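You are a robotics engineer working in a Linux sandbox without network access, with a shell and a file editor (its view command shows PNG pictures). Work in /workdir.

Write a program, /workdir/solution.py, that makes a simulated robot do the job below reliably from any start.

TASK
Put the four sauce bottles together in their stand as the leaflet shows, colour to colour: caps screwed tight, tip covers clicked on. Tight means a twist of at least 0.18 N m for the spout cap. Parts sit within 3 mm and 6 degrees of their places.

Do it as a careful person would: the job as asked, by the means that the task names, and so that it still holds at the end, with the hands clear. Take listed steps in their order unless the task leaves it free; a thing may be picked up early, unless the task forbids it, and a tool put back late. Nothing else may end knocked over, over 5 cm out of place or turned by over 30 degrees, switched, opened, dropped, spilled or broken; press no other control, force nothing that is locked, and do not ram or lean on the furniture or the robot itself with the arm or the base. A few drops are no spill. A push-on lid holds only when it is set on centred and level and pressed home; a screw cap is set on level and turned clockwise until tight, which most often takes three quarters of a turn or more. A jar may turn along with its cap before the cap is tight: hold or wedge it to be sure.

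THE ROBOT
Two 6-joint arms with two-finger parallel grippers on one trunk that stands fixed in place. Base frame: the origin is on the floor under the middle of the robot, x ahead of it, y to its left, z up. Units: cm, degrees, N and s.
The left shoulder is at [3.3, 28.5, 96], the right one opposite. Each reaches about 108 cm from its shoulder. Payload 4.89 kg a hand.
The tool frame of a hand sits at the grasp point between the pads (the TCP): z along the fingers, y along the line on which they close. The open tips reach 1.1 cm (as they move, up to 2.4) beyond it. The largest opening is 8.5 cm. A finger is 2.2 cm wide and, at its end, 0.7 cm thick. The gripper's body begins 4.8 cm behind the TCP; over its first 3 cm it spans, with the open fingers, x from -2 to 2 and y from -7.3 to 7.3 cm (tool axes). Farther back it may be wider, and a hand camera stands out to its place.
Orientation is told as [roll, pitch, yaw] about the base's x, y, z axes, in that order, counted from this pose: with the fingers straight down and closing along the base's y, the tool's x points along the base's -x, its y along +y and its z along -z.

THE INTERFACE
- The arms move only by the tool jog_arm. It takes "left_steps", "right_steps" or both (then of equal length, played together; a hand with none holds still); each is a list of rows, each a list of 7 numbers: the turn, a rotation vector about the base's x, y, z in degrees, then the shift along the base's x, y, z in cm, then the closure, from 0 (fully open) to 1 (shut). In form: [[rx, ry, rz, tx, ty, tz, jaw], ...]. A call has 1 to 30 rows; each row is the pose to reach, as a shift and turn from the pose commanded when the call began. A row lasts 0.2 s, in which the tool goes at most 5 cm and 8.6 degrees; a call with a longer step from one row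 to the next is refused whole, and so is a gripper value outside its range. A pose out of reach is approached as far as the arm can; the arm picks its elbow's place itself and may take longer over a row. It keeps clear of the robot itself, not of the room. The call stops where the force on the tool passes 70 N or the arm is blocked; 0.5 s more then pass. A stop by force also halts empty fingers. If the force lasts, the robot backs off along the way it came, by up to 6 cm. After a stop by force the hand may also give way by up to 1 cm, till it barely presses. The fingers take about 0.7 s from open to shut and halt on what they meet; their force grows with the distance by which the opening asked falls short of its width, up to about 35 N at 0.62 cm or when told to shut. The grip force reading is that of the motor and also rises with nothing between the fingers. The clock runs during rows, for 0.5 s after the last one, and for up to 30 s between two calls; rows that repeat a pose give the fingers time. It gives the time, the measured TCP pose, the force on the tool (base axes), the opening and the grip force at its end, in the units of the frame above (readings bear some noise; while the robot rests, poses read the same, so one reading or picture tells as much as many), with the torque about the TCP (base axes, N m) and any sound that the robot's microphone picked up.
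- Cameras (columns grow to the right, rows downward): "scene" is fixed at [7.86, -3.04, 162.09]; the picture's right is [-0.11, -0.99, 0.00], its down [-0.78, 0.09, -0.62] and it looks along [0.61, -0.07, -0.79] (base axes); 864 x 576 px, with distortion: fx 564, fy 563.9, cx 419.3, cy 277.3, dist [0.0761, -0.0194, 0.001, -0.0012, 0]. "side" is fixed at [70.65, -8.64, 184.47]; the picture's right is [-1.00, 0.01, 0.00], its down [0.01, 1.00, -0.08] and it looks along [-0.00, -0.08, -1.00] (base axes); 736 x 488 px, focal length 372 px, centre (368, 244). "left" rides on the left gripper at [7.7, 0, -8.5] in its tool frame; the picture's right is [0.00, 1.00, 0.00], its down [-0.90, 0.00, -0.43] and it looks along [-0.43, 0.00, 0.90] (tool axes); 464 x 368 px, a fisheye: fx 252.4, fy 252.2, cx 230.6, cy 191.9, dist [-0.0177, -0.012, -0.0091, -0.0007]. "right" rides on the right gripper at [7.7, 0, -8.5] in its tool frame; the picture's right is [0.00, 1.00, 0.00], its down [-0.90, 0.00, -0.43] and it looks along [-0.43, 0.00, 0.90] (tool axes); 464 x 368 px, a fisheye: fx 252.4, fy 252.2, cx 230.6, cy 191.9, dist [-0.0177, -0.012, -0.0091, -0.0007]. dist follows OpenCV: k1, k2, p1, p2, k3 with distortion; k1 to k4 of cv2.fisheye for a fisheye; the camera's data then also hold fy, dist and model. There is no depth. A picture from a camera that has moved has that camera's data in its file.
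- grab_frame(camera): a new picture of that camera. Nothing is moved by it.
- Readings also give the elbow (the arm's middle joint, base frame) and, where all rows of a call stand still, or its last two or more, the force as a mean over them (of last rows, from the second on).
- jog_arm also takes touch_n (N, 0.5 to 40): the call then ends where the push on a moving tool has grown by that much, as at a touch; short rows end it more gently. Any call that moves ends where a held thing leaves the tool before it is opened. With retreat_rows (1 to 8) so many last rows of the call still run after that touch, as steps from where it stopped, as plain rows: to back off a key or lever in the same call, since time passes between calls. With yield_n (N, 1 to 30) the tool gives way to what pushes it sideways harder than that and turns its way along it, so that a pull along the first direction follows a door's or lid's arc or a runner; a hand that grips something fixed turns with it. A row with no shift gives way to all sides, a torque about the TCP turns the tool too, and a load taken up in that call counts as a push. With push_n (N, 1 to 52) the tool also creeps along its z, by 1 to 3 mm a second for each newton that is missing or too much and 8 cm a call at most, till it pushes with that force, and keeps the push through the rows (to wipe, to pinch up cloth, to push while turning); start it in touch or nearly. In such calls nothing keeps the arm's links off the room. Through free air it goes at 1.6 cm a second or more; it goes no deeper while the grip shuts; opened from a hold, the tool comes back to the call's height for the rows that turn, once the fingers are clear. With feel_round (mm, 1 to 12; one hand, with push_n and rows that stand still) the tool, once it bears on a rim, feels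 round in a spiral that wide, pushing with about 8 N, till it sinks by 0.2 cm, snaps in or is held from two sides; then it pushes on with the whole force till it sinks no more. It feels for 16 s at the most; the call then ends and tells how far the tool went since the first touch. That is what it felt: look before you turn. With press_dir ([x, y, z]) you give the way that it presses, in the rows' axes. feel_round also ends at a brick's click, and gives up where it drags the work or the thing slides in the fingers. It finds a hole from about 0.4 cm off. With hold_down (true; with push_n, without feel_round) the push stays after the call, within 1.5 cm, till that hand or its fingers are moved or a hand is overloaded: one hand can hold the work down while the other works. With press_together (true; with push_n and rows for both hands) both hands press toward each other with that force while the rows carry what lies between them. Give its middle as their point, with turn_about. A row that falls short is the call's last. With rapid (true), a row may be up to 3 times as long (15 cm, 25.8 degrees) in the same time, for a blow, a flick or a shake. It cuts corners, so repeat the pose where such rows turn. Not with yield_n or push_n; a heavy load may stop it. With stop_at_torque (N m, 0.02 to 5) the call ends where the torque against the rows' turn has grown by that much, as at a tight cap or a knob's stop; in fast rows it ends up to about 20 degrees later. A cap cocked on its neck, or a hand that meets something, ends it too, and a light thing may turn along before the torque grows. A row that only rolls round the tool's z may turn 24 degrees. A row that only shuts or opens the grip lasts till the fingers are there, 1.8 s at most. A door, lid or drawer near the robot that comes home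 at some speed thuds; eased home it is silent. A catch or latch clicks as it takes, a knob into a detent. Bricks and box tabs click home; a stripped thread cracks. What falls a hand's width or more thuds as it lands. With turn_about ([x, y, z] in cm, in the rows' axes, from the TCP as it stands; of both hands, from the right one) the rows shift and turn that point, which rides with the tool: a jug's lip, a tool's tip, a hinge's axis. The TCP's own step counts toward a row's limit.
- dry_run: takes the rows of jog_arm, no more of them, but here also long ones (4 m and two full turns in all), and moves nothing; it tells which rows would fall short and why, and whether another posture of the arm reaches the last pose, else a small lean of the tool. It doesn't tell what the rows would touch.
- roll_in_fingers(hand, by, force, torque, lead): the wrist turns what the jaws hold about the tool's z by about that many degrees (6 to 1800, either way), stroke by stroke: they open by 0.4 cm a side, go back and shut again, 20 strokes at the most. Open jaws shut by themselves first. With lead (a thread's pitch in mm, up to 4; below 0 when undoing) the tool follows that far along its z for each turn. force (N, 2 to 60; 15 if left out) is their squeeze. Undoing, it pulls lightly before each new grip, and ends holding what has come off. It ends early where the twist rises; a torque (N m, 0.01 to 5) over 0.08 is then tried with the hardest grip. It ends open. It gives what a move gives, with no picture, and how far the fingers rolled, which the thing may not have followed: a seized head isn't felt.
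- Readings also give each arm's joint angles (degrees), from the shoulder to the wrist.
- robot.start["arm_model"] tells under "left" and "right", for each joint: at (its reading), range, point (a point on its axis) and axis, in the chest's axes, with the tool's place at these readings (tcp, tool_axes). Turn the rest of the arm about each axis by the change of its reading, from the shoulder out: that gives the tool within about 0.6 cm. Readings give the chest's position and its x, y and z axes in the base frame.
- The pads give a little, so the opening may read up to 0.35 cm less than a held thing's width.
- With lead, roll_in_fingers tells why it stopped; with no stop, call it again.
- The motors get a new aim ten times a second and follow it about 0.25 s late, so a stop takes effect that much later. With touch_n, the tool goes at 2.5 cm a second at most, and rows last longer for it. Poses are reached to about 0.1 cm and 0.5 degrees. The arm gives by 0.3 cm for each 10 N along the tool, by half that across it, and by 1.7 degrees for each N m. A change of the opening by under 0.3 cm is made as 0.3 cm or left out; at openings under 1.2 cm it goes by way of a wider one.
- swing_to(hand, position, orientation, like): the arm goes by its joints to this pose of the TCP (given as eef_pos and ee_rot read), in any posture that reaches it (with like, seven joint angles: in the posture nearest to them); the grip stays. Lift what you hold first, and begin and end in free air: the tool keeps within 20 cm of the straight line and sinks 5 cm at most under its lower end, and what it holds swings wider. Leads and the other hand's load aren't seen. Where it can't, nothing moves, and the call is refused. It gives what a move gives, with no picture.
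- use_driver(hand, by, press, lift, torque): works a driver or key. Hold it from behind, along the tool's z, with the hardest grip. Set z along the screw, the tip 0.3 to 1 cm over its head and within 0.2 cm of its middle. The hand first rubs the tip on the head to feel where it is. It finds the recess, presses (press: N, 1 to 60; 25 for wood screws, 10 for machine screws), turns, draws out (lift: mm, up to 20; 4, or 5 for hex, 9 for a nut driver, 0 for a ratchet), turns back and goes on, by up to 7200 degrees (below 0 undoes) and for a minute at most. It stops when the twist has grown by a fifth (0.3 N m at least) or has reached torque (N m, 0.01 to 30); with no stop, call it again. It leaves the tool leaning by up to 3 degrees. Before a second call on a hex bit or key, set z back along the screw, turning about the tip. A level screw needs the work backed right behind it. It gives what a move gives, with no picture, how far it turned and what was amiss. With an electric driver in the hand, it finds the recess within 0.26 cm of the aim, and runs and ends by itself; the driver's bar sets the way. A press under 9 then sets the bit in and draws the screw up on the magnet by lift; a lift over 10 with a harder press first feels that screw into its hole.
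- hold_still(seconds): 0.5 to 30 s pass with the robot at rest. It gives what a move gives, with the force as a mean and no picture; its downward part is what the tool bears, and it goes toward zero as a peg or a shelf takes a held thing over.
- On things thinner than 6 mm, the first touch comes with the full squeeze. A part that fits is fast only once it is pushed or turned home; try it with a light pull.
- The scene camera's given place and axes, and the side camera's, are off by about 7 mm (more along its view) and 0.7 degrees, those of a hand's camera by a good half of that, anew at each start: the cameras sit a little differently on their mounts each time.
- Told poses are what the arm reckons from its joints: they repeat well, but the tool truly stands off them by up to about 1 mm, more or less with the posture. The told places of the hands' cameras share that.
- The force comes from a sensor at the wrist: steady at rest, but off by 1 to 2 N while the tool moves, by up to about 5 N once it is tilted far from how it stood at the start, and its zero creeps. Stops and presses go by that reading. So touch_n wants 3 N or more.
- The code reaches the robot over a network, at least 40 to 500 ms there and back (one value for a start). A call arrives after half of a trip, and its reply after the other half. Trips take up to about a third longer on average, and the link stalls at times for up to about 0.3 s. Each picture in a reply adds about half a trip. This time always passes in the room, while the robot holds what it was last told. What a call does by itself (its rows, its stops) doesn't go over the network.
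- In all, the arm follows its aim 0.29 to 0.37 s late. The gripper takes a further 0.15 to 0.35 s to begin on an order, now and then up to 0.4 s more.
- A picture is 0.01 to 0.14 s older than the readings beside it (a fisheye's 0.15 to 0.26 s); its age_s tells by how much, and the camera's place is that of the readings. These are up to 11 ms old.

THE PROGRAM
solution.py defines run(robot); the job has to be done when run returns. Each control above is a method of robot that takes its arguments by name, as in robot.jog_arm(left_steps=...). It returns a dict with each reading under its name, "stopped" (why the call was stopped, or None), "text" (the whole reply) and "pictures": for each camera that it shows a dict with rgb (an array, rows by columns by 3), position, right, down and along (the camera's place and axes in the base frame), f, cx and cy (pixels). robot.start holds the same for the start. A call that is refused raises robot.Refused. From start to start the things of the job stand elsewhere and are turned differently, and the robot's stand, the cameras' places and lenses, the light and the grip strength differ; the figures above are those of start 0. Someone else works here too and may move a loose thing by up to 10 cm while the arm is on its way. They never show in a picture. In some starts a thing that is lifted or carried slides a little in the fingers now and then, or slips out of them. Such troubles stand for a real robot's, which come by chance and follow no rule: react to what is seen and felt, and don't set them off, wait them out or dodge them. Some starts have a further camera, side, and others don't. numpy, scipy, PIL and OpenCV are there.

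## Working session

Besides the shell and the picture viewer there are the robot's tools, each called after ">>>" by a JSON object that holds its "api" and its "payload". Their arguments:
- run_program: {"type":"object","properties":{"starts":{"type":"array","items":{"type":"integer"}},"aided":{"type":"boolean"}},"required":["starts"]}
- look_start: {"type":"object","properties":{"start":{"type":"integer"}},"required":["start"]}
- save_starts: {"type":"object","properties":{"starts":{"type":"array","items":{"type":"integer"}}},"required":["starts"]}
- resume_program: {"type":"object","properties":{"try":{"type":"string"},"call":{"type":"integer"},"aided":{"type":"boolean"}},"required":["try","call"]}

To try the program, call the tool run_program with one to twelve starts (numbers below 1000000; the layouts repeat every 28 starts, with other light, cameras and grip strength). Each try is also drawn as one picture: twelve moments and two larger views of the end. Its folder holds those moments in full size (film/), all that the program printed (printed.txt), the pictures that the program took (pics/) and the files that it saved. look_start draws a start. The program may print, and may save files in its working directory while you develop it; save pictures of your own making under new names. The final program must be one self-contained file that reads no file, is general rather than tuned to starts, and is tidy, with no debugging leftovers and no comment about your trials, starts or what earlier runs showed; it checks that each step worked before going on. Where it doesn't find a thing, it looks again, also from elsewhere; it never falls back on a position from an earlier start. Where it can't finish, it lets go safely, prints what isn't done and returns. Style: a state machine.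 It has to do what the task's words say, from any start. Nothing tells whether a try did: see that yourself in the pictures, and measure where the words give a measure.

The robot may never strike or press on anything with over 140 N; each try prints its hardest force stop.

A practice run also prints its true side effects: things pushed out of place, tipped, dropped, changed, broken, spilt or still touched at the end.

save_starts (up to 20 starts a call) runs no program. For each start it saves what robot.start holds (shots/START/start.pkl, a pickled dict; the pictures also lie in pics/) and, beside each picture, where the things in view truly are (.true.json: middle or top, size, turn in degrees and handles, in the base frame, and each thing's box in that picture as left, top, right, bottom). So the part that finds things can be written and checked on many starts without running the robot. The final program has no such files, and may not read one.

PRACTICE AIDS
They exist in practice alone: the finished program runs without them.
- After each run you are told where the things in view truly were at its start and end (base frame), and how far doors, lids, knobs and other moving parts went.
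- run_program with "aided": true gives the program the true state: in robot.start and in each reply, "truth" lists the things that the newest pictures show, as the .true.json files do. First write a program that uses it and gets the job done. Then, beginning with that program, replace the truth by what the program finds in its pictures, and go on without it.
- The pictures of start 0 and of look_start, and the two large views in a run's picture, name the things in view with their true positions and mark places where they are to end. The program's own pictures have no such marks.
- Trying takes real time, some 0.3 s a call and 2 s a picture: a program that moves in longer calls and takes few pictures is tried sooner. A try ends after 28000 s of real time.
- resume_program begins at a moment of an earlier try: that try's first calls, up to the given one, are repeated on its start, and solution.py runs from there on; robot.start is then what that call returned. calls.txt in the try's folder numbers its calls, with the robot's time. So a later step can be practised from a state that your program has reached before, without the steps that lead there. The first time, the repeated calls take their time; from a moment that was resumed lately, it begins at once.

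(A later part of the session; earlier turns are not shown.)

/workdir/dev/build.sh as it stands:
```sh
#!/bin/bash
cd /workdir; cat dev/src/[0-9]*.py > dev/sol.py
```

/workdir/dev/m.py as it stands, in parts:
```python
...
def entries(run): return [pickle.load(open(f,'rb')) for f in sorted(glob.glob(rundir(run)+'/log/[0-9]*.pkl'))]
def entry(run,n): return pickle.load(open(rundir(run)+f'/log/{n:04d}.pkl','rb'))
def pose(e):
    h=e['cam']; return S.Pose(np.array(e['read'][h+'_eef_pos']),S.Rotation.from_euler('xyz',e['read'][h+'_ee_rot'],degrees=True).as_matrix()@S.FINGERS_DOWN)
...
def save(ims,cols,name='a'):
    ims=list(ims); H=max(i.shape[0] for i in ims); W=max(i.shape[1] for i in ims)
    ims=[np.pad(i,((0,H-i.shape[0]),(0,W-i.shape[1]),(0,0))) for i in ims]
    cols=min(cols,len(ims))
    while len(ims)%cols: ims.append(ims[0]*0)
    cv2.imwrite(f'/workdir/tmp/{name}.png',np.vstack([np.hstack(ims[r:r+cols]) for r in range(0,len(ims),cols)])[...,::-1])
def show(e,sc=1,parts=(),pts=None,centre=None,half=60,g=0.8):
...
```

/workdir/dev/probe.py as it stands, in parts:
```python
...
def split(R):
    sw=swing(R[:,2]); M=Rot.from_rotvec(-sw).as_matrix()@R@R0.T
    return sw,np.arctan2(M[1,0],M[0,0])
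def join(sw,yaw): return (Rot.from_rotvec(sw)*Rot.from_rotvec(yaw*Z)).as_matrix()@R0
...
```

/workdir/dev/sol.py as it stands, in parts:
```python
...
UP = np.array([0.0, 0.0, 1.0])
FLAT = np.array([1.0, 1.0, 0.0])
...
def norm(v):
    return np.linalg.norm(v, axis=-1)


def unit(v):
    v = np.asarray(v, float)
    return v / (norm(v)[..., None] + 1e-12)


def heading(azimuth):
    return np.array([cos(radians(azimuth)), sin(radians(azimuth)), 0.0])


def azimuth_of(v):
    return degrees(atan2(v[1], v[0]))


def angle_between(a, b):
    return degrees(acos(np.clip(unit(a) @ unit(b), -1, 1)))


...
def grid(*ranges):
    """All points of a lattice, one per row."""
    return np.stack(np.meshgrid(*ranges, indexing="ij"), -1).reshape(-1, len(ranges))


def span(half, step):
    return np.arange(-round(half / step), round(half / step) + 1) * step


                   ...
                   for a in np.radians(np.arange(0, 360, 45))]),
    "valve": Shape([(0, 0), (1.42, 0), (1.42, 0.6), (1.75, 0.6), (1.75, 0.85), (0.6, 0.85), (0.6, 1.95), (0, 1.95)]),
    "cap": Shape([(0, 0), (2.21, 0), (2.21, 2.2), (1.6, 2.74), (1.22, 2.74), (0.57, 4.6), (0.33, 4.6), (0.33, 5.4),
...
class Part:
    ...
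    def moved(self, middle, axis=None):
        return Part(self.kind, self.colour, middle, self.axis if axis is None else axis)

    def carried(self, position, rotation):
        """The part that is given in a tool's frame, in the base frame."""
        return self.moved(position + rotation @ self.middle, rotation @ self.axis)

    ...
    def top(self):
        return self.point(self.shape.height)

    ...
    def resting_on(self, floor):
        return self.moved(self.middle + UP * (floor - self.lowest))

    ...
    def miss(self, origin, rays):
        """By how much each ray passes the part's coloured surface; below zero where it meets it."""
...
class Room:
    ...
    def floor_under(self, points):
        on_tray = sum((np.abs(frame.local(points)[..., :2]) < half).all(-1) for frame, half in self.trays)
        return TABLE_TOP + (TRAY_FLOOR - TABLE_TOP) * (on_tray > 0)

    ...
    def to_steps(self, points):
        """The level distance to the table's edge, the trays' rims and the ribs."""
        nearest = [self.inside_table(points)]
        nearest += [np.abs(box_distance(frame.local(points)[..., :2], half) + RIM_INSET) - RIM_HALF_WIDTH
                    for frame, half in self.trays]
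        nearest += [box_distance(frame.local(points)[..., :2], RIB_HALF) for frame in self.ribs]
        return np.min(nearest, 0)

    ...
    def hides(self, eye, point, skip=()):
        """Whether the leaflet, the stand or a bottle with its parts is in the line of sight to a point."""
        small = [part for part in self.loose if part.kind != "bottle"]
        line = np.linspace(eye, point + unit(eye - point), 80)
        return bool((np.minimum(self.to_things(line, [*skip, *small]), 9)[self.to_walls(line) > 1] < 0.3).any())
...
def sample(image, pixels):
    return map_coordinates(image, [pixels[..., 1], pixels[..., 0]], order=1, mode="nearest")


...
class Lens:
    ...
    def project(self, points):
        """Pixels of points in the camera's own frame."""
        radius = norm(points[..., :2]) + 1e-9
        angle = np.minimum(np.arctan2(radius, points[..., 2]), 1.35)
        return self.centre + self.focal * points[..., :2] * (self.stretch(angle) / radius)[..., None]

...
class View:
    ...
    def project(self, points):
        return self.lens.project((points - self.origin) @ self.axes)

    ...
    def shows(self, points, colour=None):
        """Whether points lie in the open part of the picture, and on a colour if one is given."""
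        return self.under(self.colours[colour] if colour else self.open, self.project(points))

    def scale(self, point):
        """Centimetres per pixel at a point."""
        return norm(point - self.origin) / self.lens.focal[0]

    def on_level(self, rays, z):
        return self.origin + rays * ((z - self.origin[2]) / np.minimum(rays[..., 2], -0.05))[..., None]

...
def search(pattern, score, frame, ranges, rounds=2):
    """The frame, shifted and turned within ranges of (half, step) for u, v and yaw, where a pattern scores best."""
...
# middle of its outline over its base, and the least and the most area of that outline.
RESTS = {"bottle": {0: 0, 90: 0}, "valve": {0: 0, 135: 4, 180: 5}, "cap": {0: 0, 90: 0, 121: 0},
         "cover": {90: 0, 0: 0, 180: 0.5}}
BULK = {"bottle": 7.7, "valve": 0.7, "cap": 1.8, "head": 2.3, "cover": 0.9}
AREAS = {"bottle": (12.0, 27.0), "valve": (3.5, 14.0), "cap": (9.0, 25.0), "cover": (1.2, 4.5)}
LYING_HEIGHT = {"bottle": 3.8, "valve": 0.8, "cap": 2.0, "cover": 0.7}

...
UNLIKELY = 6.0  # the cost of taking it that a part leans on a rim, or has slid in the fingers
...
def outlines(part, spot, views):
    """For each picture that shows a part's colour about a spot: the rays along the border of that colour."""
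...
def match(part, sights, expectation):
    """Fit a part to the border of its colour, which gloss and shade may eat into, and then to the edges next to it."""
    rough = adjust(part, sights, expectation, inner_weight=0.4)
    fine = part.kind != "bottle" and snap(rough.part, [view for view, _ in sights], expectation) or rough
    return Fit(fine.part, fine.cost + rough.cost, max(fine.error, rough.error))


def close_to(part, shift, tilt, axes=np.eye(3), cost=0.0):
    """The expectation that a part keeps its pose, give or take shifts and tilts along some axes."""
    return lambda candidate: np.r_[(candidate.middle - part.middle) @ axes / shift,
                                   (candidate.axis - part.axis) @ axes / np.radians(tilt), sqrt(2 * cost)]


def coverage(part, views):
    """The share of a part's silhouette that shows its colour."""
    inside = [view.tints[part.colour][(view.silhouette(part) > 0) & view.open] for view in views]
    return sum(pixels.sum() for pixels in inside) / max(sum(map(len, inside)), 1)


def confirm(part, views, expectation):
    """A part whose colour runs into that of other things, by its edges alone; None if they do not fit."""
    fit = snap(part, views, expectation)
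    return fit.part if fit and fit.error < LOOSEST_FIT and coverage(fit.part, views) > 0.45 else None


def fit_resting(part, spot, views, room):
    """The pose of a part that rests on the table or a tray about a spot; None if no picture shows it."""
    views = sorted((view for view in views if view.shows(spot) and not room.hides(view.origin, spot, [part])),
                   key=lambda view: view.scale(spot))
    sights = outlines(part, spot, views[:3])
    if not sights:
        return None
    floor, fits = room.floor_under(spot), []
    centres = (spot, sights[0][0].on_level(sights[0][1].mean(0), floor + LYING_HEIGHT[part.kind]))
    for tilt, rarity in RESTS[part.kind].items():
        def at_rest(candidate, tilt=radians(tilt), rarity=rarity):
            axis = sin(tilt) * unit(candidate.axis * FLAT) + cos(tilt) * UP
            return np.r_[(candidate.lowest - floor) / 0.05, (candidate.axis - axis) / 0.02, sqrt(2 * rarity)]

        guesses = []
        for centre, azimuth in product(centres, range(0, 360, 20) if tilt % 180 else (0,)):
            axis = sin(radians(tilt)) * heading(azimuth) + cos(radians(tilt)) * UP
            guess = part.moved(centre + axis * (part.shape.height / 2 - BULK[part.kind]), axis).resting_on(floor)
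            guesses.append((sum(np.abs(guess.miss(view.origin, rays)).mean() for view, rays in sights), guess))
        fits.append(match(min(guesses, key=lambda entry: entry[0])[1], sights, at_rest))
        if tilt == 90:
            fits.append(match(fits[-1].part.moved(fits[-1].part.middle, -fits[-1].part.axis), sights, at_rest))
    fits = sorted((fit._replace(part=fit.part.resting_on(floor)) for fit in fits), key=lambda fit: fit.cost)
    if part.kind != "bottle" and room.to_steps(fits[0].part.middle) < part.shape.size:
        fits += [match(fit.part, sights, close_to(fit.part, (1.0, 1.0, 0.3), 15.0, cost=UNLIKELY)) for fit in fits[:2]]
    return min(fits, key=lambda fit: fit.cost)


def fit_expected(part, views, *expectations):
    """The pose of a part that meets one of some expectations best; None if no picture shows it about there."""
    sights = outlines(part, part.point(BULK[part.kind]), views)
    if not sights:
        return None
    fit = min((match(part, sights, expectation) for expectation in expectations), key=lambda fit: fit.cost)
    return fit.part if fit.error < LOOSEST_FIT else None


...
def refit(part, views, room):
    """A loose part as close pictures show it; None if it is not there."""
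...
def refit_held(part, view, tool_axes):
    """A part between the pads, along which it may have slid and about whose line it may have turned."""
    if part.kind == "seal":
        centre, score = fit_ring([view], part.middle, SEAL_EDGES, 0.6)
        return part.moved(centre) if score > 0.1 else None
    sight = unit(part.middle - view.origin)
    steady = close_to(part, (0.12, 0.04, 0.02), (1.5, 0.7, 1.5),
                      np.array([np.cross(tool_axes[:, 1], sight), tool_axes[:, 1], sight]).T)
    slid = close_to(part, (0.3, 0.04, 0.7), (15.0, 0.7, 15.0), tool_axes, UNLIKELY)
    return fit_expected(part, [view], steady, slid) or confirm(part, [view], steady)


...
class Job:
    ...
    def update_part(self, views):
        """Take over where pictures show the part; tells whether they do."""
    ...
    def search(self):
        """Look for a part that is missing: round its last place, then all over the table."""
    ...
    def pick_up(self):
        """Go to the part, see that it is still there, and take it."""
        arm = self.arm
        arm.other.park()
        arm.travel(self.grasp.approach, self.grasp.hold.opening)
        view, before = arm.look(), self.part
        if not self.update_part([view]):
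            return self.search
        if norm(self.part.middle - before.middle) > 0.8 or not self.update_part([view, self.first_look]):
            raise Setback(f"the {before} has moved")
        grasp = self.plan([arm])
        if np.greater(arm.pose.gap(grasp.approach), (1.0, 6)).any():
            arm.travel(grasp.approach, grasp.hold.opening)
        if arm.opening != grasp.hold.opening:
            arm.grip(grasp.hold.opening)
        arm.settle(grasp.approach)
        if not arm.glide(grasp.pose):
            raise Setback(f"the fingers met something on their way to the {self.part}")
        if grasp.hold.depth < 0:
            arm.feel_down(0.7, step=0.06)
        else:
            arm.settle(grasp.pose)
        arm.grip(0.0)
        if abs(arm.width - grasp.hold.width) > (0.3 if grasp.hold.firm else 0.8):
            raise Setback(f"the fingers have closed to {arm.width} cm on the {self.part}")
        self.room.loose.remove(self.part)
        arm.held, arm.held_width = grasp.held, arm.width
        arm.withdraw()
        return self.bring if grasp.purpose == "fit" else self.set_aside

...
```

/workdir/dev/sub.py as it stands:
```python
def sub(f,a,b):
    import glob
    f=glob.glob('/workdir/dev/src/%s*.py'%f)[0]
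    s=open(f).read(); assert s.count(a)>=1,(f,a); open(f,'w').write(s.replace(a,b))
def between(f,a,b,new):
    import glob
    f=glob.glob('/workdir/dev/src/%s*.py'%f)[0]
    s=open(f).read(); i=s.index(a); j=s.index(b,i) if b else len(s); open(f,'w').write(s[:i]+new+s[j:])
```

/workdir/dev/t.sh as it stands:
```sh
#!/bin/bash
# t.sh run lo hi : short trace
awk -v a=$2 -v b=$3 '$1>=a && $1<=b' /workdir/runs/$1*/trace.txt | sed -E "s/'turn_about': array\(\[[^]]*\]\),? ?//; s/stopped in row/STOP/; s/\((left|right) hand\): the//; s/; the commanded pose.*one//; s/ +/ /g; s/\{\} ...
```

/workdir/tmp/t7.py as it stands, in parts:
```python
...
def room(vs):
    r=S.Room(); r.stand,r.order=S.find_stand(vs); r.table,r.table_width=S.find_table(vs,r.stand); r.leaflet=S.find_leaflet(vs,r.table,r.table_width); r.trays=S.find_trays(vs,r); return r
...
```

View /workdir/tmp/a.png

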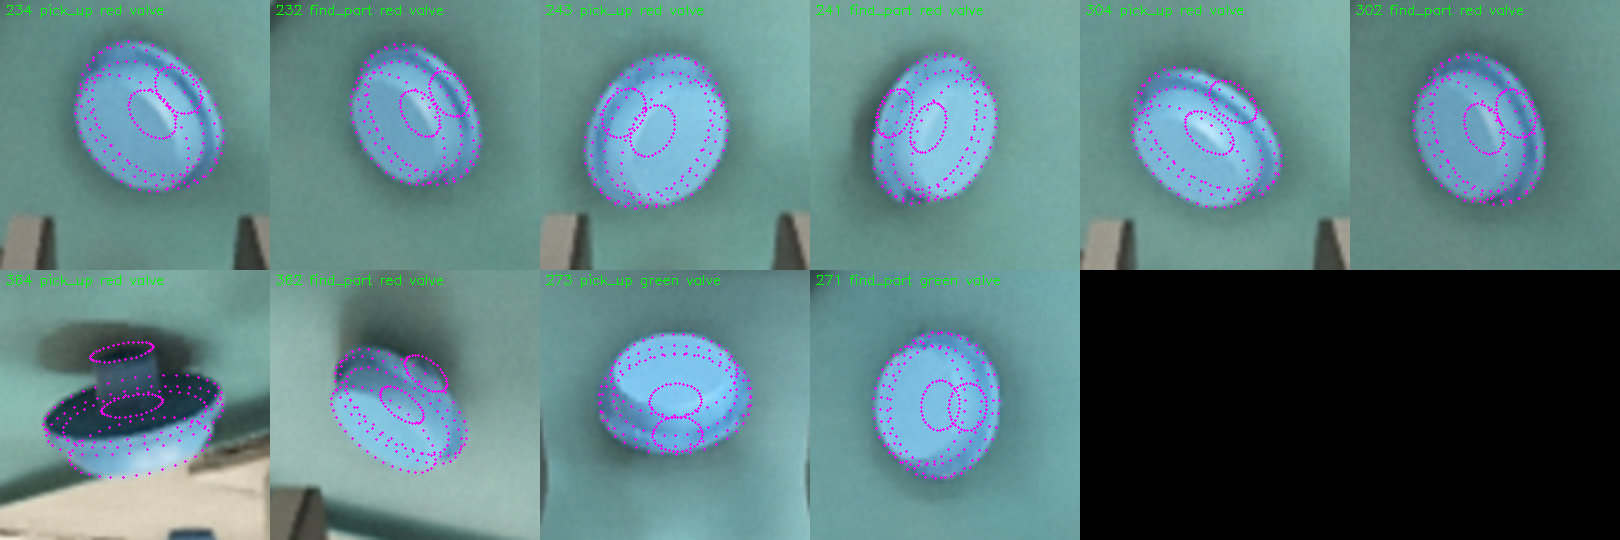

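```bash
cd /workdir/dev && python - <<'E'
from sub import *
sub('2_','(0.6, 0.85), (0.6, 1.95), (0, 1.95)]),','(0.6, 0.85), (0.6, 1.7),\n                    (0.33, 1.95), (0, 1.95)]),')
sub('5_','"valve": {0: 0, 135: 4, 180: 5}','"valve": {0: 0, 143: 3, 180: 6}')
between('5_','def fit_resting(','def fit_expected(','''def doubt(part, views):
    """A cost for a pose that the outline cannot tell from another: a valve shows a dark slit only on its top."""
    cost = 0.0
    for view in views:
        pixel = view.scale(part.top)
        if part.kind == "valve" and pixel < 0.085 and angle_between(view.origin - part.top, part.axis) < 60:
            blur = 0.12 / pixel
            smooth = cv2.GaussianBlur(view.light, (0, 0), blur)
            xx, yy, xy = (cv2.Sobel(smooth, -1, *orders) for orders in ((2, 0), (0, 2), (1, 1)))
            dip = ((xx + yy) / 2 - np.hypot((xx - yy) / 2, xy)) * 25 * blur ** 2
            near_top = view.project(part.top) + grid(span(0.3, 0.05), span(0.3, 0.05)) / pixel
            cost += 4 * (1.7 - min(sample(dip, near_top).max(), 4))
    return cost


def fit_resting(part, spot, views, room):
    """The pose of a part that rests on the table or a tray about a spot; None if no picture shows it."""
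    views = sorted((view for view in views if view.shows(spot) and not room.hides(view.origin, spot, [part])),
                   key=lambda view: view.scale(spot))[:3]
    sights = outlines(part, spot, views)
    if not sights:
        return None
    floor, fits = room.floor_under(spot), []
    centres = (spot, sights[0][0].on_level(sights[0][1].mean(0), floor + LYING_HEIGHT[part.kind]))
    for tilt, rarity in RESTS[part.kind].items():
        def at_rest(candidate, tilt=radians(tilt), rarity=rarity):
            axis = sin(tilt) * unit(candidate.axis * FLAT) + cos(tilt) * UP
            return np.r_[(candidate.lowest - floor) / 0.05, (candidate.axis - axis) / 0.02, sqrt(2 * rarity)]

        guesses = []
        for centre, azimuth in product(centres, range(0, 360, 20) if tilt % 180 else (0,)):
            axis = sin(radians(tilt)) * heading(azimuth) + cos(radians(tilt)) * UP
            guesses.append(part.moved(centre + axis * (part.shape.height / 2 - BULK[part.kind]), axis).resting_on(floor))
        guesses.sort(key=lambda guess: sum(np.abs(guess.miss(view.origin, rays)).mean() for view, rays in sights))
        fits.append(match(guesses[0], sights, at_rest))
        first = fits[-1].part
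        if tilt == 90:
            fits.append(match(first.moved(first.middle, -first.axis), sights, at_rest))
        elif tilt % 180:
            fits.append(match(next(guess for guess in guesses if guess.axis * FLAT @ first.axis < 0), sights, at_rest))

    def cost(fit):
        return fit.cost + doubt(fit.part, views)

    fits = sorted((fit._replace(part=fit.part.resting_on(floor)) for fit in fits), key=cost)
    if part.kind != "bottle" and room.to_steps(fits[0].part.middle) < part.shape.size:
        fits += [match(fit.part, sights, close_to(fit.part, (1.0, 1.0, 0.3), 15.0, cost=UNLIKELY)) for fit in fits[:3]]
    return min(fits, key=cost)


''')
E
./build.sh; cat > /tmp/q.py <<'E'
import sys; sys.path.insert(0,'/workdir/dev')
from m import *
for run,ns in (('037_start42',([216],[218],[218,216],[232],[234,232],[241],[302],[304,302],[362],[364],[364,362],[376])),('037_start31',([224],[226,224],[206],[271],[273]))):
  for n in ns:
    E=[entry(run,k) for k in n]; e=E[0]
    p=e['part']; V=[view(x) for x in E]; e['room'].loose=[q for q in e['room'].loose if S.norm(q.middle-p.middle)>0.1]
    f=S.refit(p,V,e['room']); print(n,f and (f.middle,round(f.tilt),round(S.azimuth_of(f.axis))))
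for run in ('037_start42','037_start31','037_start38','037_start29'):
    out=[]
    for e in entries(run):
        if e['state']=='bring' and e['kind'] in('valve','cap'):
            v=view(e); P=pose(e); l=e['held'].carried(*P); a=S.fit_expected(l,[v],S.close_to(l,0.12,2.)); f=S.refit_held(l,v,P.rotation)
            out.append('%d%s %s %.2f'%(e['n'],e['kind'][0],a is not None,S.coverage(f,[v]) if f else -1))
    print(' | '.join(out))
ims=[]
for run,lo,hi in (('037_start29',409,422),('037_start31',472,484)):
    E=[e for e in entries(run) if lo<=e['n']<=hi]
    for i,e in enumerate(E[:3]):
        v=view(e); p=e['part']; e['room'].loose=[q for q in e['room'].loose if S.norm(q.middle-p.middle)>0.1]
        f=S.refit(p,[v],e['room']); print(run,e['n'],e['state'],p.middle,round(p.tilt),f and (f.middle,round(f.tilt),round(S.azimuth_of(f.axis))))
        ims.append(show(e,2,[f or p],centre=p.middle,half=75))
save(ims,6)
E
python /tmp/q.py
```

```text
[216] (array([ 83.25, -39.27,  73.49]), 14, -148)
[218] (array([ 83.34, -39.28,  73.43]), 15, -139)
[218, 216] (array([ 83.32, -39.19,  73.1 ]), 166, 50)
[232] (array([ 84.5 , -31.49,  73.58]), 143, 108)
[234, 232] (array([ 84.51, -31.51,  73.58]), 143, 106)
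[241] (array([ 84.93, -28.11,  73.57]), 143, 83)
[302] (array([ 85.12, -31.56,  73.58]), 143, 93)
[304, 302] (array([ 85.13, -31.58,  73.58]), 143, 92)
[362] (array([ 84.41, -25.58,  73.58]), 143, 89)
[364] (array([ 84.94, -26.39,  73.58]), 142, -82)
[364, 362] (array([ 84.96, -26.36,  73.58]), 143, -83)
[376] (array([ 85.51, -29.94,  73.6 ]), 1, 133)
[224] (array([ 77.19, -40.26,  73.4 ]), 15, -147)
[226, 224] (array([ 77.17, -40.29,  73.53]), 17, -133)
[206] (array([ 84.49, -50.93,  72.98]), 0, 140)
[271] (array([ 78.05, -31.62,  73.58]), 143, 61)
[273] (array([ 78.01, -31.71,  73.58]), 143, 61)
190v True 0.98 | 206v True 0.98 | 251v True 0.82 | 311v True 0.80 | 386v True 0.99 | 418v True 0.98 | 447c True 0.96 | 503c True 0.95 | 567c True 0.98 | 622c True 0.96
197v True 0.99 | 215v True 0.99 | 262v True 0.99 | 293v True 0.99 | 326c True 0.95 | 396c True 0.98 | 440c True 0.99 | 500c True 0.98
183v True 0.99 | 199v True 0.99 | 216v True 0.99 | 234v True 1.00 | 265c True 0.96 | 322c True 0.96 | 378c True 0.98 | 435c True 0.97
194v True 1.00 | 211v True 1.00 | 227v True 1.00 | 257v True 1.00 | 304c True 0.92 | 361c True 0.99 | 442c True 0.98 | 497c True 0.98
037_start29 412 find_part [58.18  5.04 74.21] 90 (array([58.41,  5.07, 74.21]), 90, -98)
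037_start29 414 pick_up [58.41  5.07 74.21] 90 (array([58.93,  8.14, 74.2 ]), 91, 80)
037_start29 418 find_part [58.93  8.14 74.2 ] 91 (array([58.42,  5.11, 74.21]), 90, -99)
037_start31 472 check_fit [ 89.62 -13.58  75.38] 1 None
037_start31 475 find_part [ 88.51 -20.3   75.35] 0 (array([ 93.58, -21.49,  74.82]), 90, -121)
037_start31 477 pick_up [ 93.58 -21.49  74.82] 90 (array([ 95.25, -20.18,  75.36]), 0, -41)
```

View /workdir/tmp/a.png

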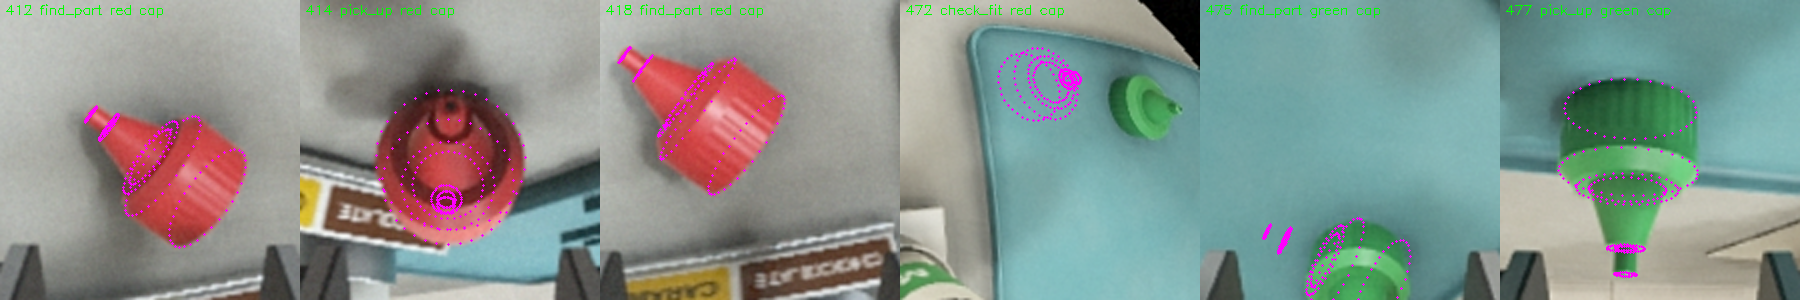

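```bash
cd /workdir/dev && python - <<'E'
from sub import *
sub('5_','cost=UNLIKELY)) for fit in fits[:3]]','cost=UNLIKELY)) for fit in fits]')
sub('5_','''    return fit_expected(part, [view], steady, slid) or confirm(part, [view], steady)
''','''    seen = fit_expected(part, [view], steady, slid)
    if part.kind == "cover":
        return seen or confirm(part, [view], steady)
    return seen if seen and coverage(seen, [view]) >= LEAST_COVERAGE[part.kind] else None
''')
sub('5_','''LYING_HEIGHT = {''','''LEAST_COVERAGE = {"bottle": 0.0, "valve": 0.88, "cap": 0.7}
LYING_HEIGHT = {''')
sub('8_','''        if not self.update_part([view]):
            return self.search
        if norm(self.part.middle - before.middle) > 0.8 or''','''        in_place = self.kind != "seal" and coverage(before, [view]) > 0.8
        if not in_place and not self.update_part([view]):
            return self.search
        if norm(self.part.middle - before.middle) > 0.8 or''')
E
./build.sh; python /tmp/q.py | head -4;  ./t.sh 037_start29 133 141 220; for s in 29 31 38 42; do python - <<E
import re
out=[];cur=[]
for l in open('../runs/037_start$s/trace.txt'):
    st=l.split()[1]
    if st=='tighten':
        m=re.search(r'F (\[.*?\]) T \[.*, ([-0-9.]+)\] w ([0-9.]+)',l)
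        if 'turn_about' in l: cur.append(m.group(2)+('*' if 'stop_at' in l else ''))
    elif cur: out.append(' '.join(cur)); cur=[]
print($s,' | '.join(out))
E
done
```

```text
[216] (array([ 83.25, -39.27,  73.49]), 14, -148)
[218] (array([ 83.34, -39.28,  73.43]), 15, -139)
[218, 216] (array([ 83.24, -39.29,  73.56]), 16, -133)
[232] (array([ 84.5 , -31.49,  73.58]), 143, 108)
133 push_seal r 3 [0. 0. 0. 0. 0. 0. 0.81] -> [69.47, 12.65, 88.35] [0.0, 0.1, 42.7] F [0.1, -0.1, -0.4] T [0.03, 0.02, 0.01] w 1.65 t 276.2
134 push_seal r 3 [0. 0. 0. 0. 0. 2. 0.81] -> [69.5, 12.65, 90.41] [0.0, 0.1, 42.7] F [0.6, 0.0, -0.7] T [0.02, 0.09, -0.01] w 1.65 t 277.5
135 push_seal r 2 [ 0.07 -0.07 -0. 1.09 -1.31 -0.81 0.57] -> [70.61, 11.3, 89.58] [0.0, -0.6, 42.7] F [0.2, -0.3, -0.2] T [0.04, 0.04, 0.0] w 3.63 t 278.6
136 push_seal r 18 [ 0. 0. 0. -0. -0. -3.3 0.57] {'touch_n': 18} -> [70.64, 11.36, 88.01] [-0.2, -0.9, 42.7] F [0.4, -0.1, 2.7] T [0.0, 0.04, -0.01] w 3.67 STOP 15 as much as was asked; the commanded pose now lies on the
137 push_seal r 13 [ 0. 0. 0. -0. -0. -2.21 0.57] {'touch_n': 30} -> [70.68, 11.41, 86.59] [-0.2, -0.9, 42.7] F [-0.4, -1.1, 15.3] T [-0.06, -0.01, 0.01] w 3.72 t 285.5
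138 push_seal r 5 [0. 0. 0. 0. 0. 6. 0.57] -> [70.59, 11.34, 90.21] [0.1, -0.6, 42.7] F [0.2, 0.1, -0.7] T [-0.01, 0.03, -0.01] w 3.63 STOP 4 held thing left the tool t 286.6
139 push_seal r 2 [-0.02 -0.42 -0. 0.09 0.07 2.38 0.57] -> [70.59, 11.41, 92.6] [-0.3, -0.9, 42.7] F [0.7, -0.4, -1.4] T [0.08, 0.11, -0.02] w 3.63 t 287.7
140 check_fit r 3 [0. 0. 0. 0. 0. 0. 0.3] -> [70.7, 11.41, 92.61] [-0.3, -0.9, 42.7] F [0.2, -0.3, -1.1] T [0.06, 0.03, 0.0] w 5.96 t 289.6
141 check_fit picture right
29 0.55 | 0.45 | 0.09 0.14 0.06 0.21 0.08 0.08 0.11 -0.21* 0.29 0.53 | 0.25 0.3 0.42
31 0.53 | 0.1 0.09 0.08 0.1 -0.26* 0.15 0.23 0.12 0.3 0.39 | 0.31 0.21 0.16 0.24 0.29 0.38 | 0.14 0.1 0.09 0.31 0.1 0.05 0.09 -0.09* 0.37
38 0.35 | 0.42 | 0.4 | 0.13 0.24 0.36
42 0.48 | 0.3 | 0.37 | 0.25 0.26 0.31
```

```bash
cd /workdir; ls; ls dev dev/src; wc -l dev/src/* dev/sol.py; cat dev/use.sh; cat solution.py
```

```text
dev
pics
runs
shots
solution.py
start0
tmp
dev:
__pycache__
ba.py
build.sh
crop.py
ev.py
harness.py
kin.py
lay.py
learnhand.py
m.py
mont.py
p.sh
probe.py
sol.py
src
sub.py
t.sh
use.sh
vis.py
z.py

dev/src:
1_base.py
2_parts.py
3_vision.py
4_survey.py
5_fits.py
6_arm.py
7_plan.py
8_job.py
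   217 dev/src/1_base.py
   244 dev/src/2_parts.py
   184 dev/src/3_vision.py
   221 dev/src/4_survey.py
   266 dev/src/5_fits.py
   290 dev/src/6_arm.py
   273 dev/src/7_plan.py
   496 dev/src/8_job.py
  2191 dev/sol.py
  4382 total
#!/bin/bash
# use.sh 'keyword arguments of harness.run'
cd /workdir; dev/build.sh
cat > solution.py <<F
import sys; sys.path.insert(0,'/workdir/dev')
import harness
def run(robot): harness.run(robot,$1)
F
import sys; sys.path.insert(0,'/workdir/dev')
import harness
def run(robot): harness.run(robot,limit=8,secs=4000)
```

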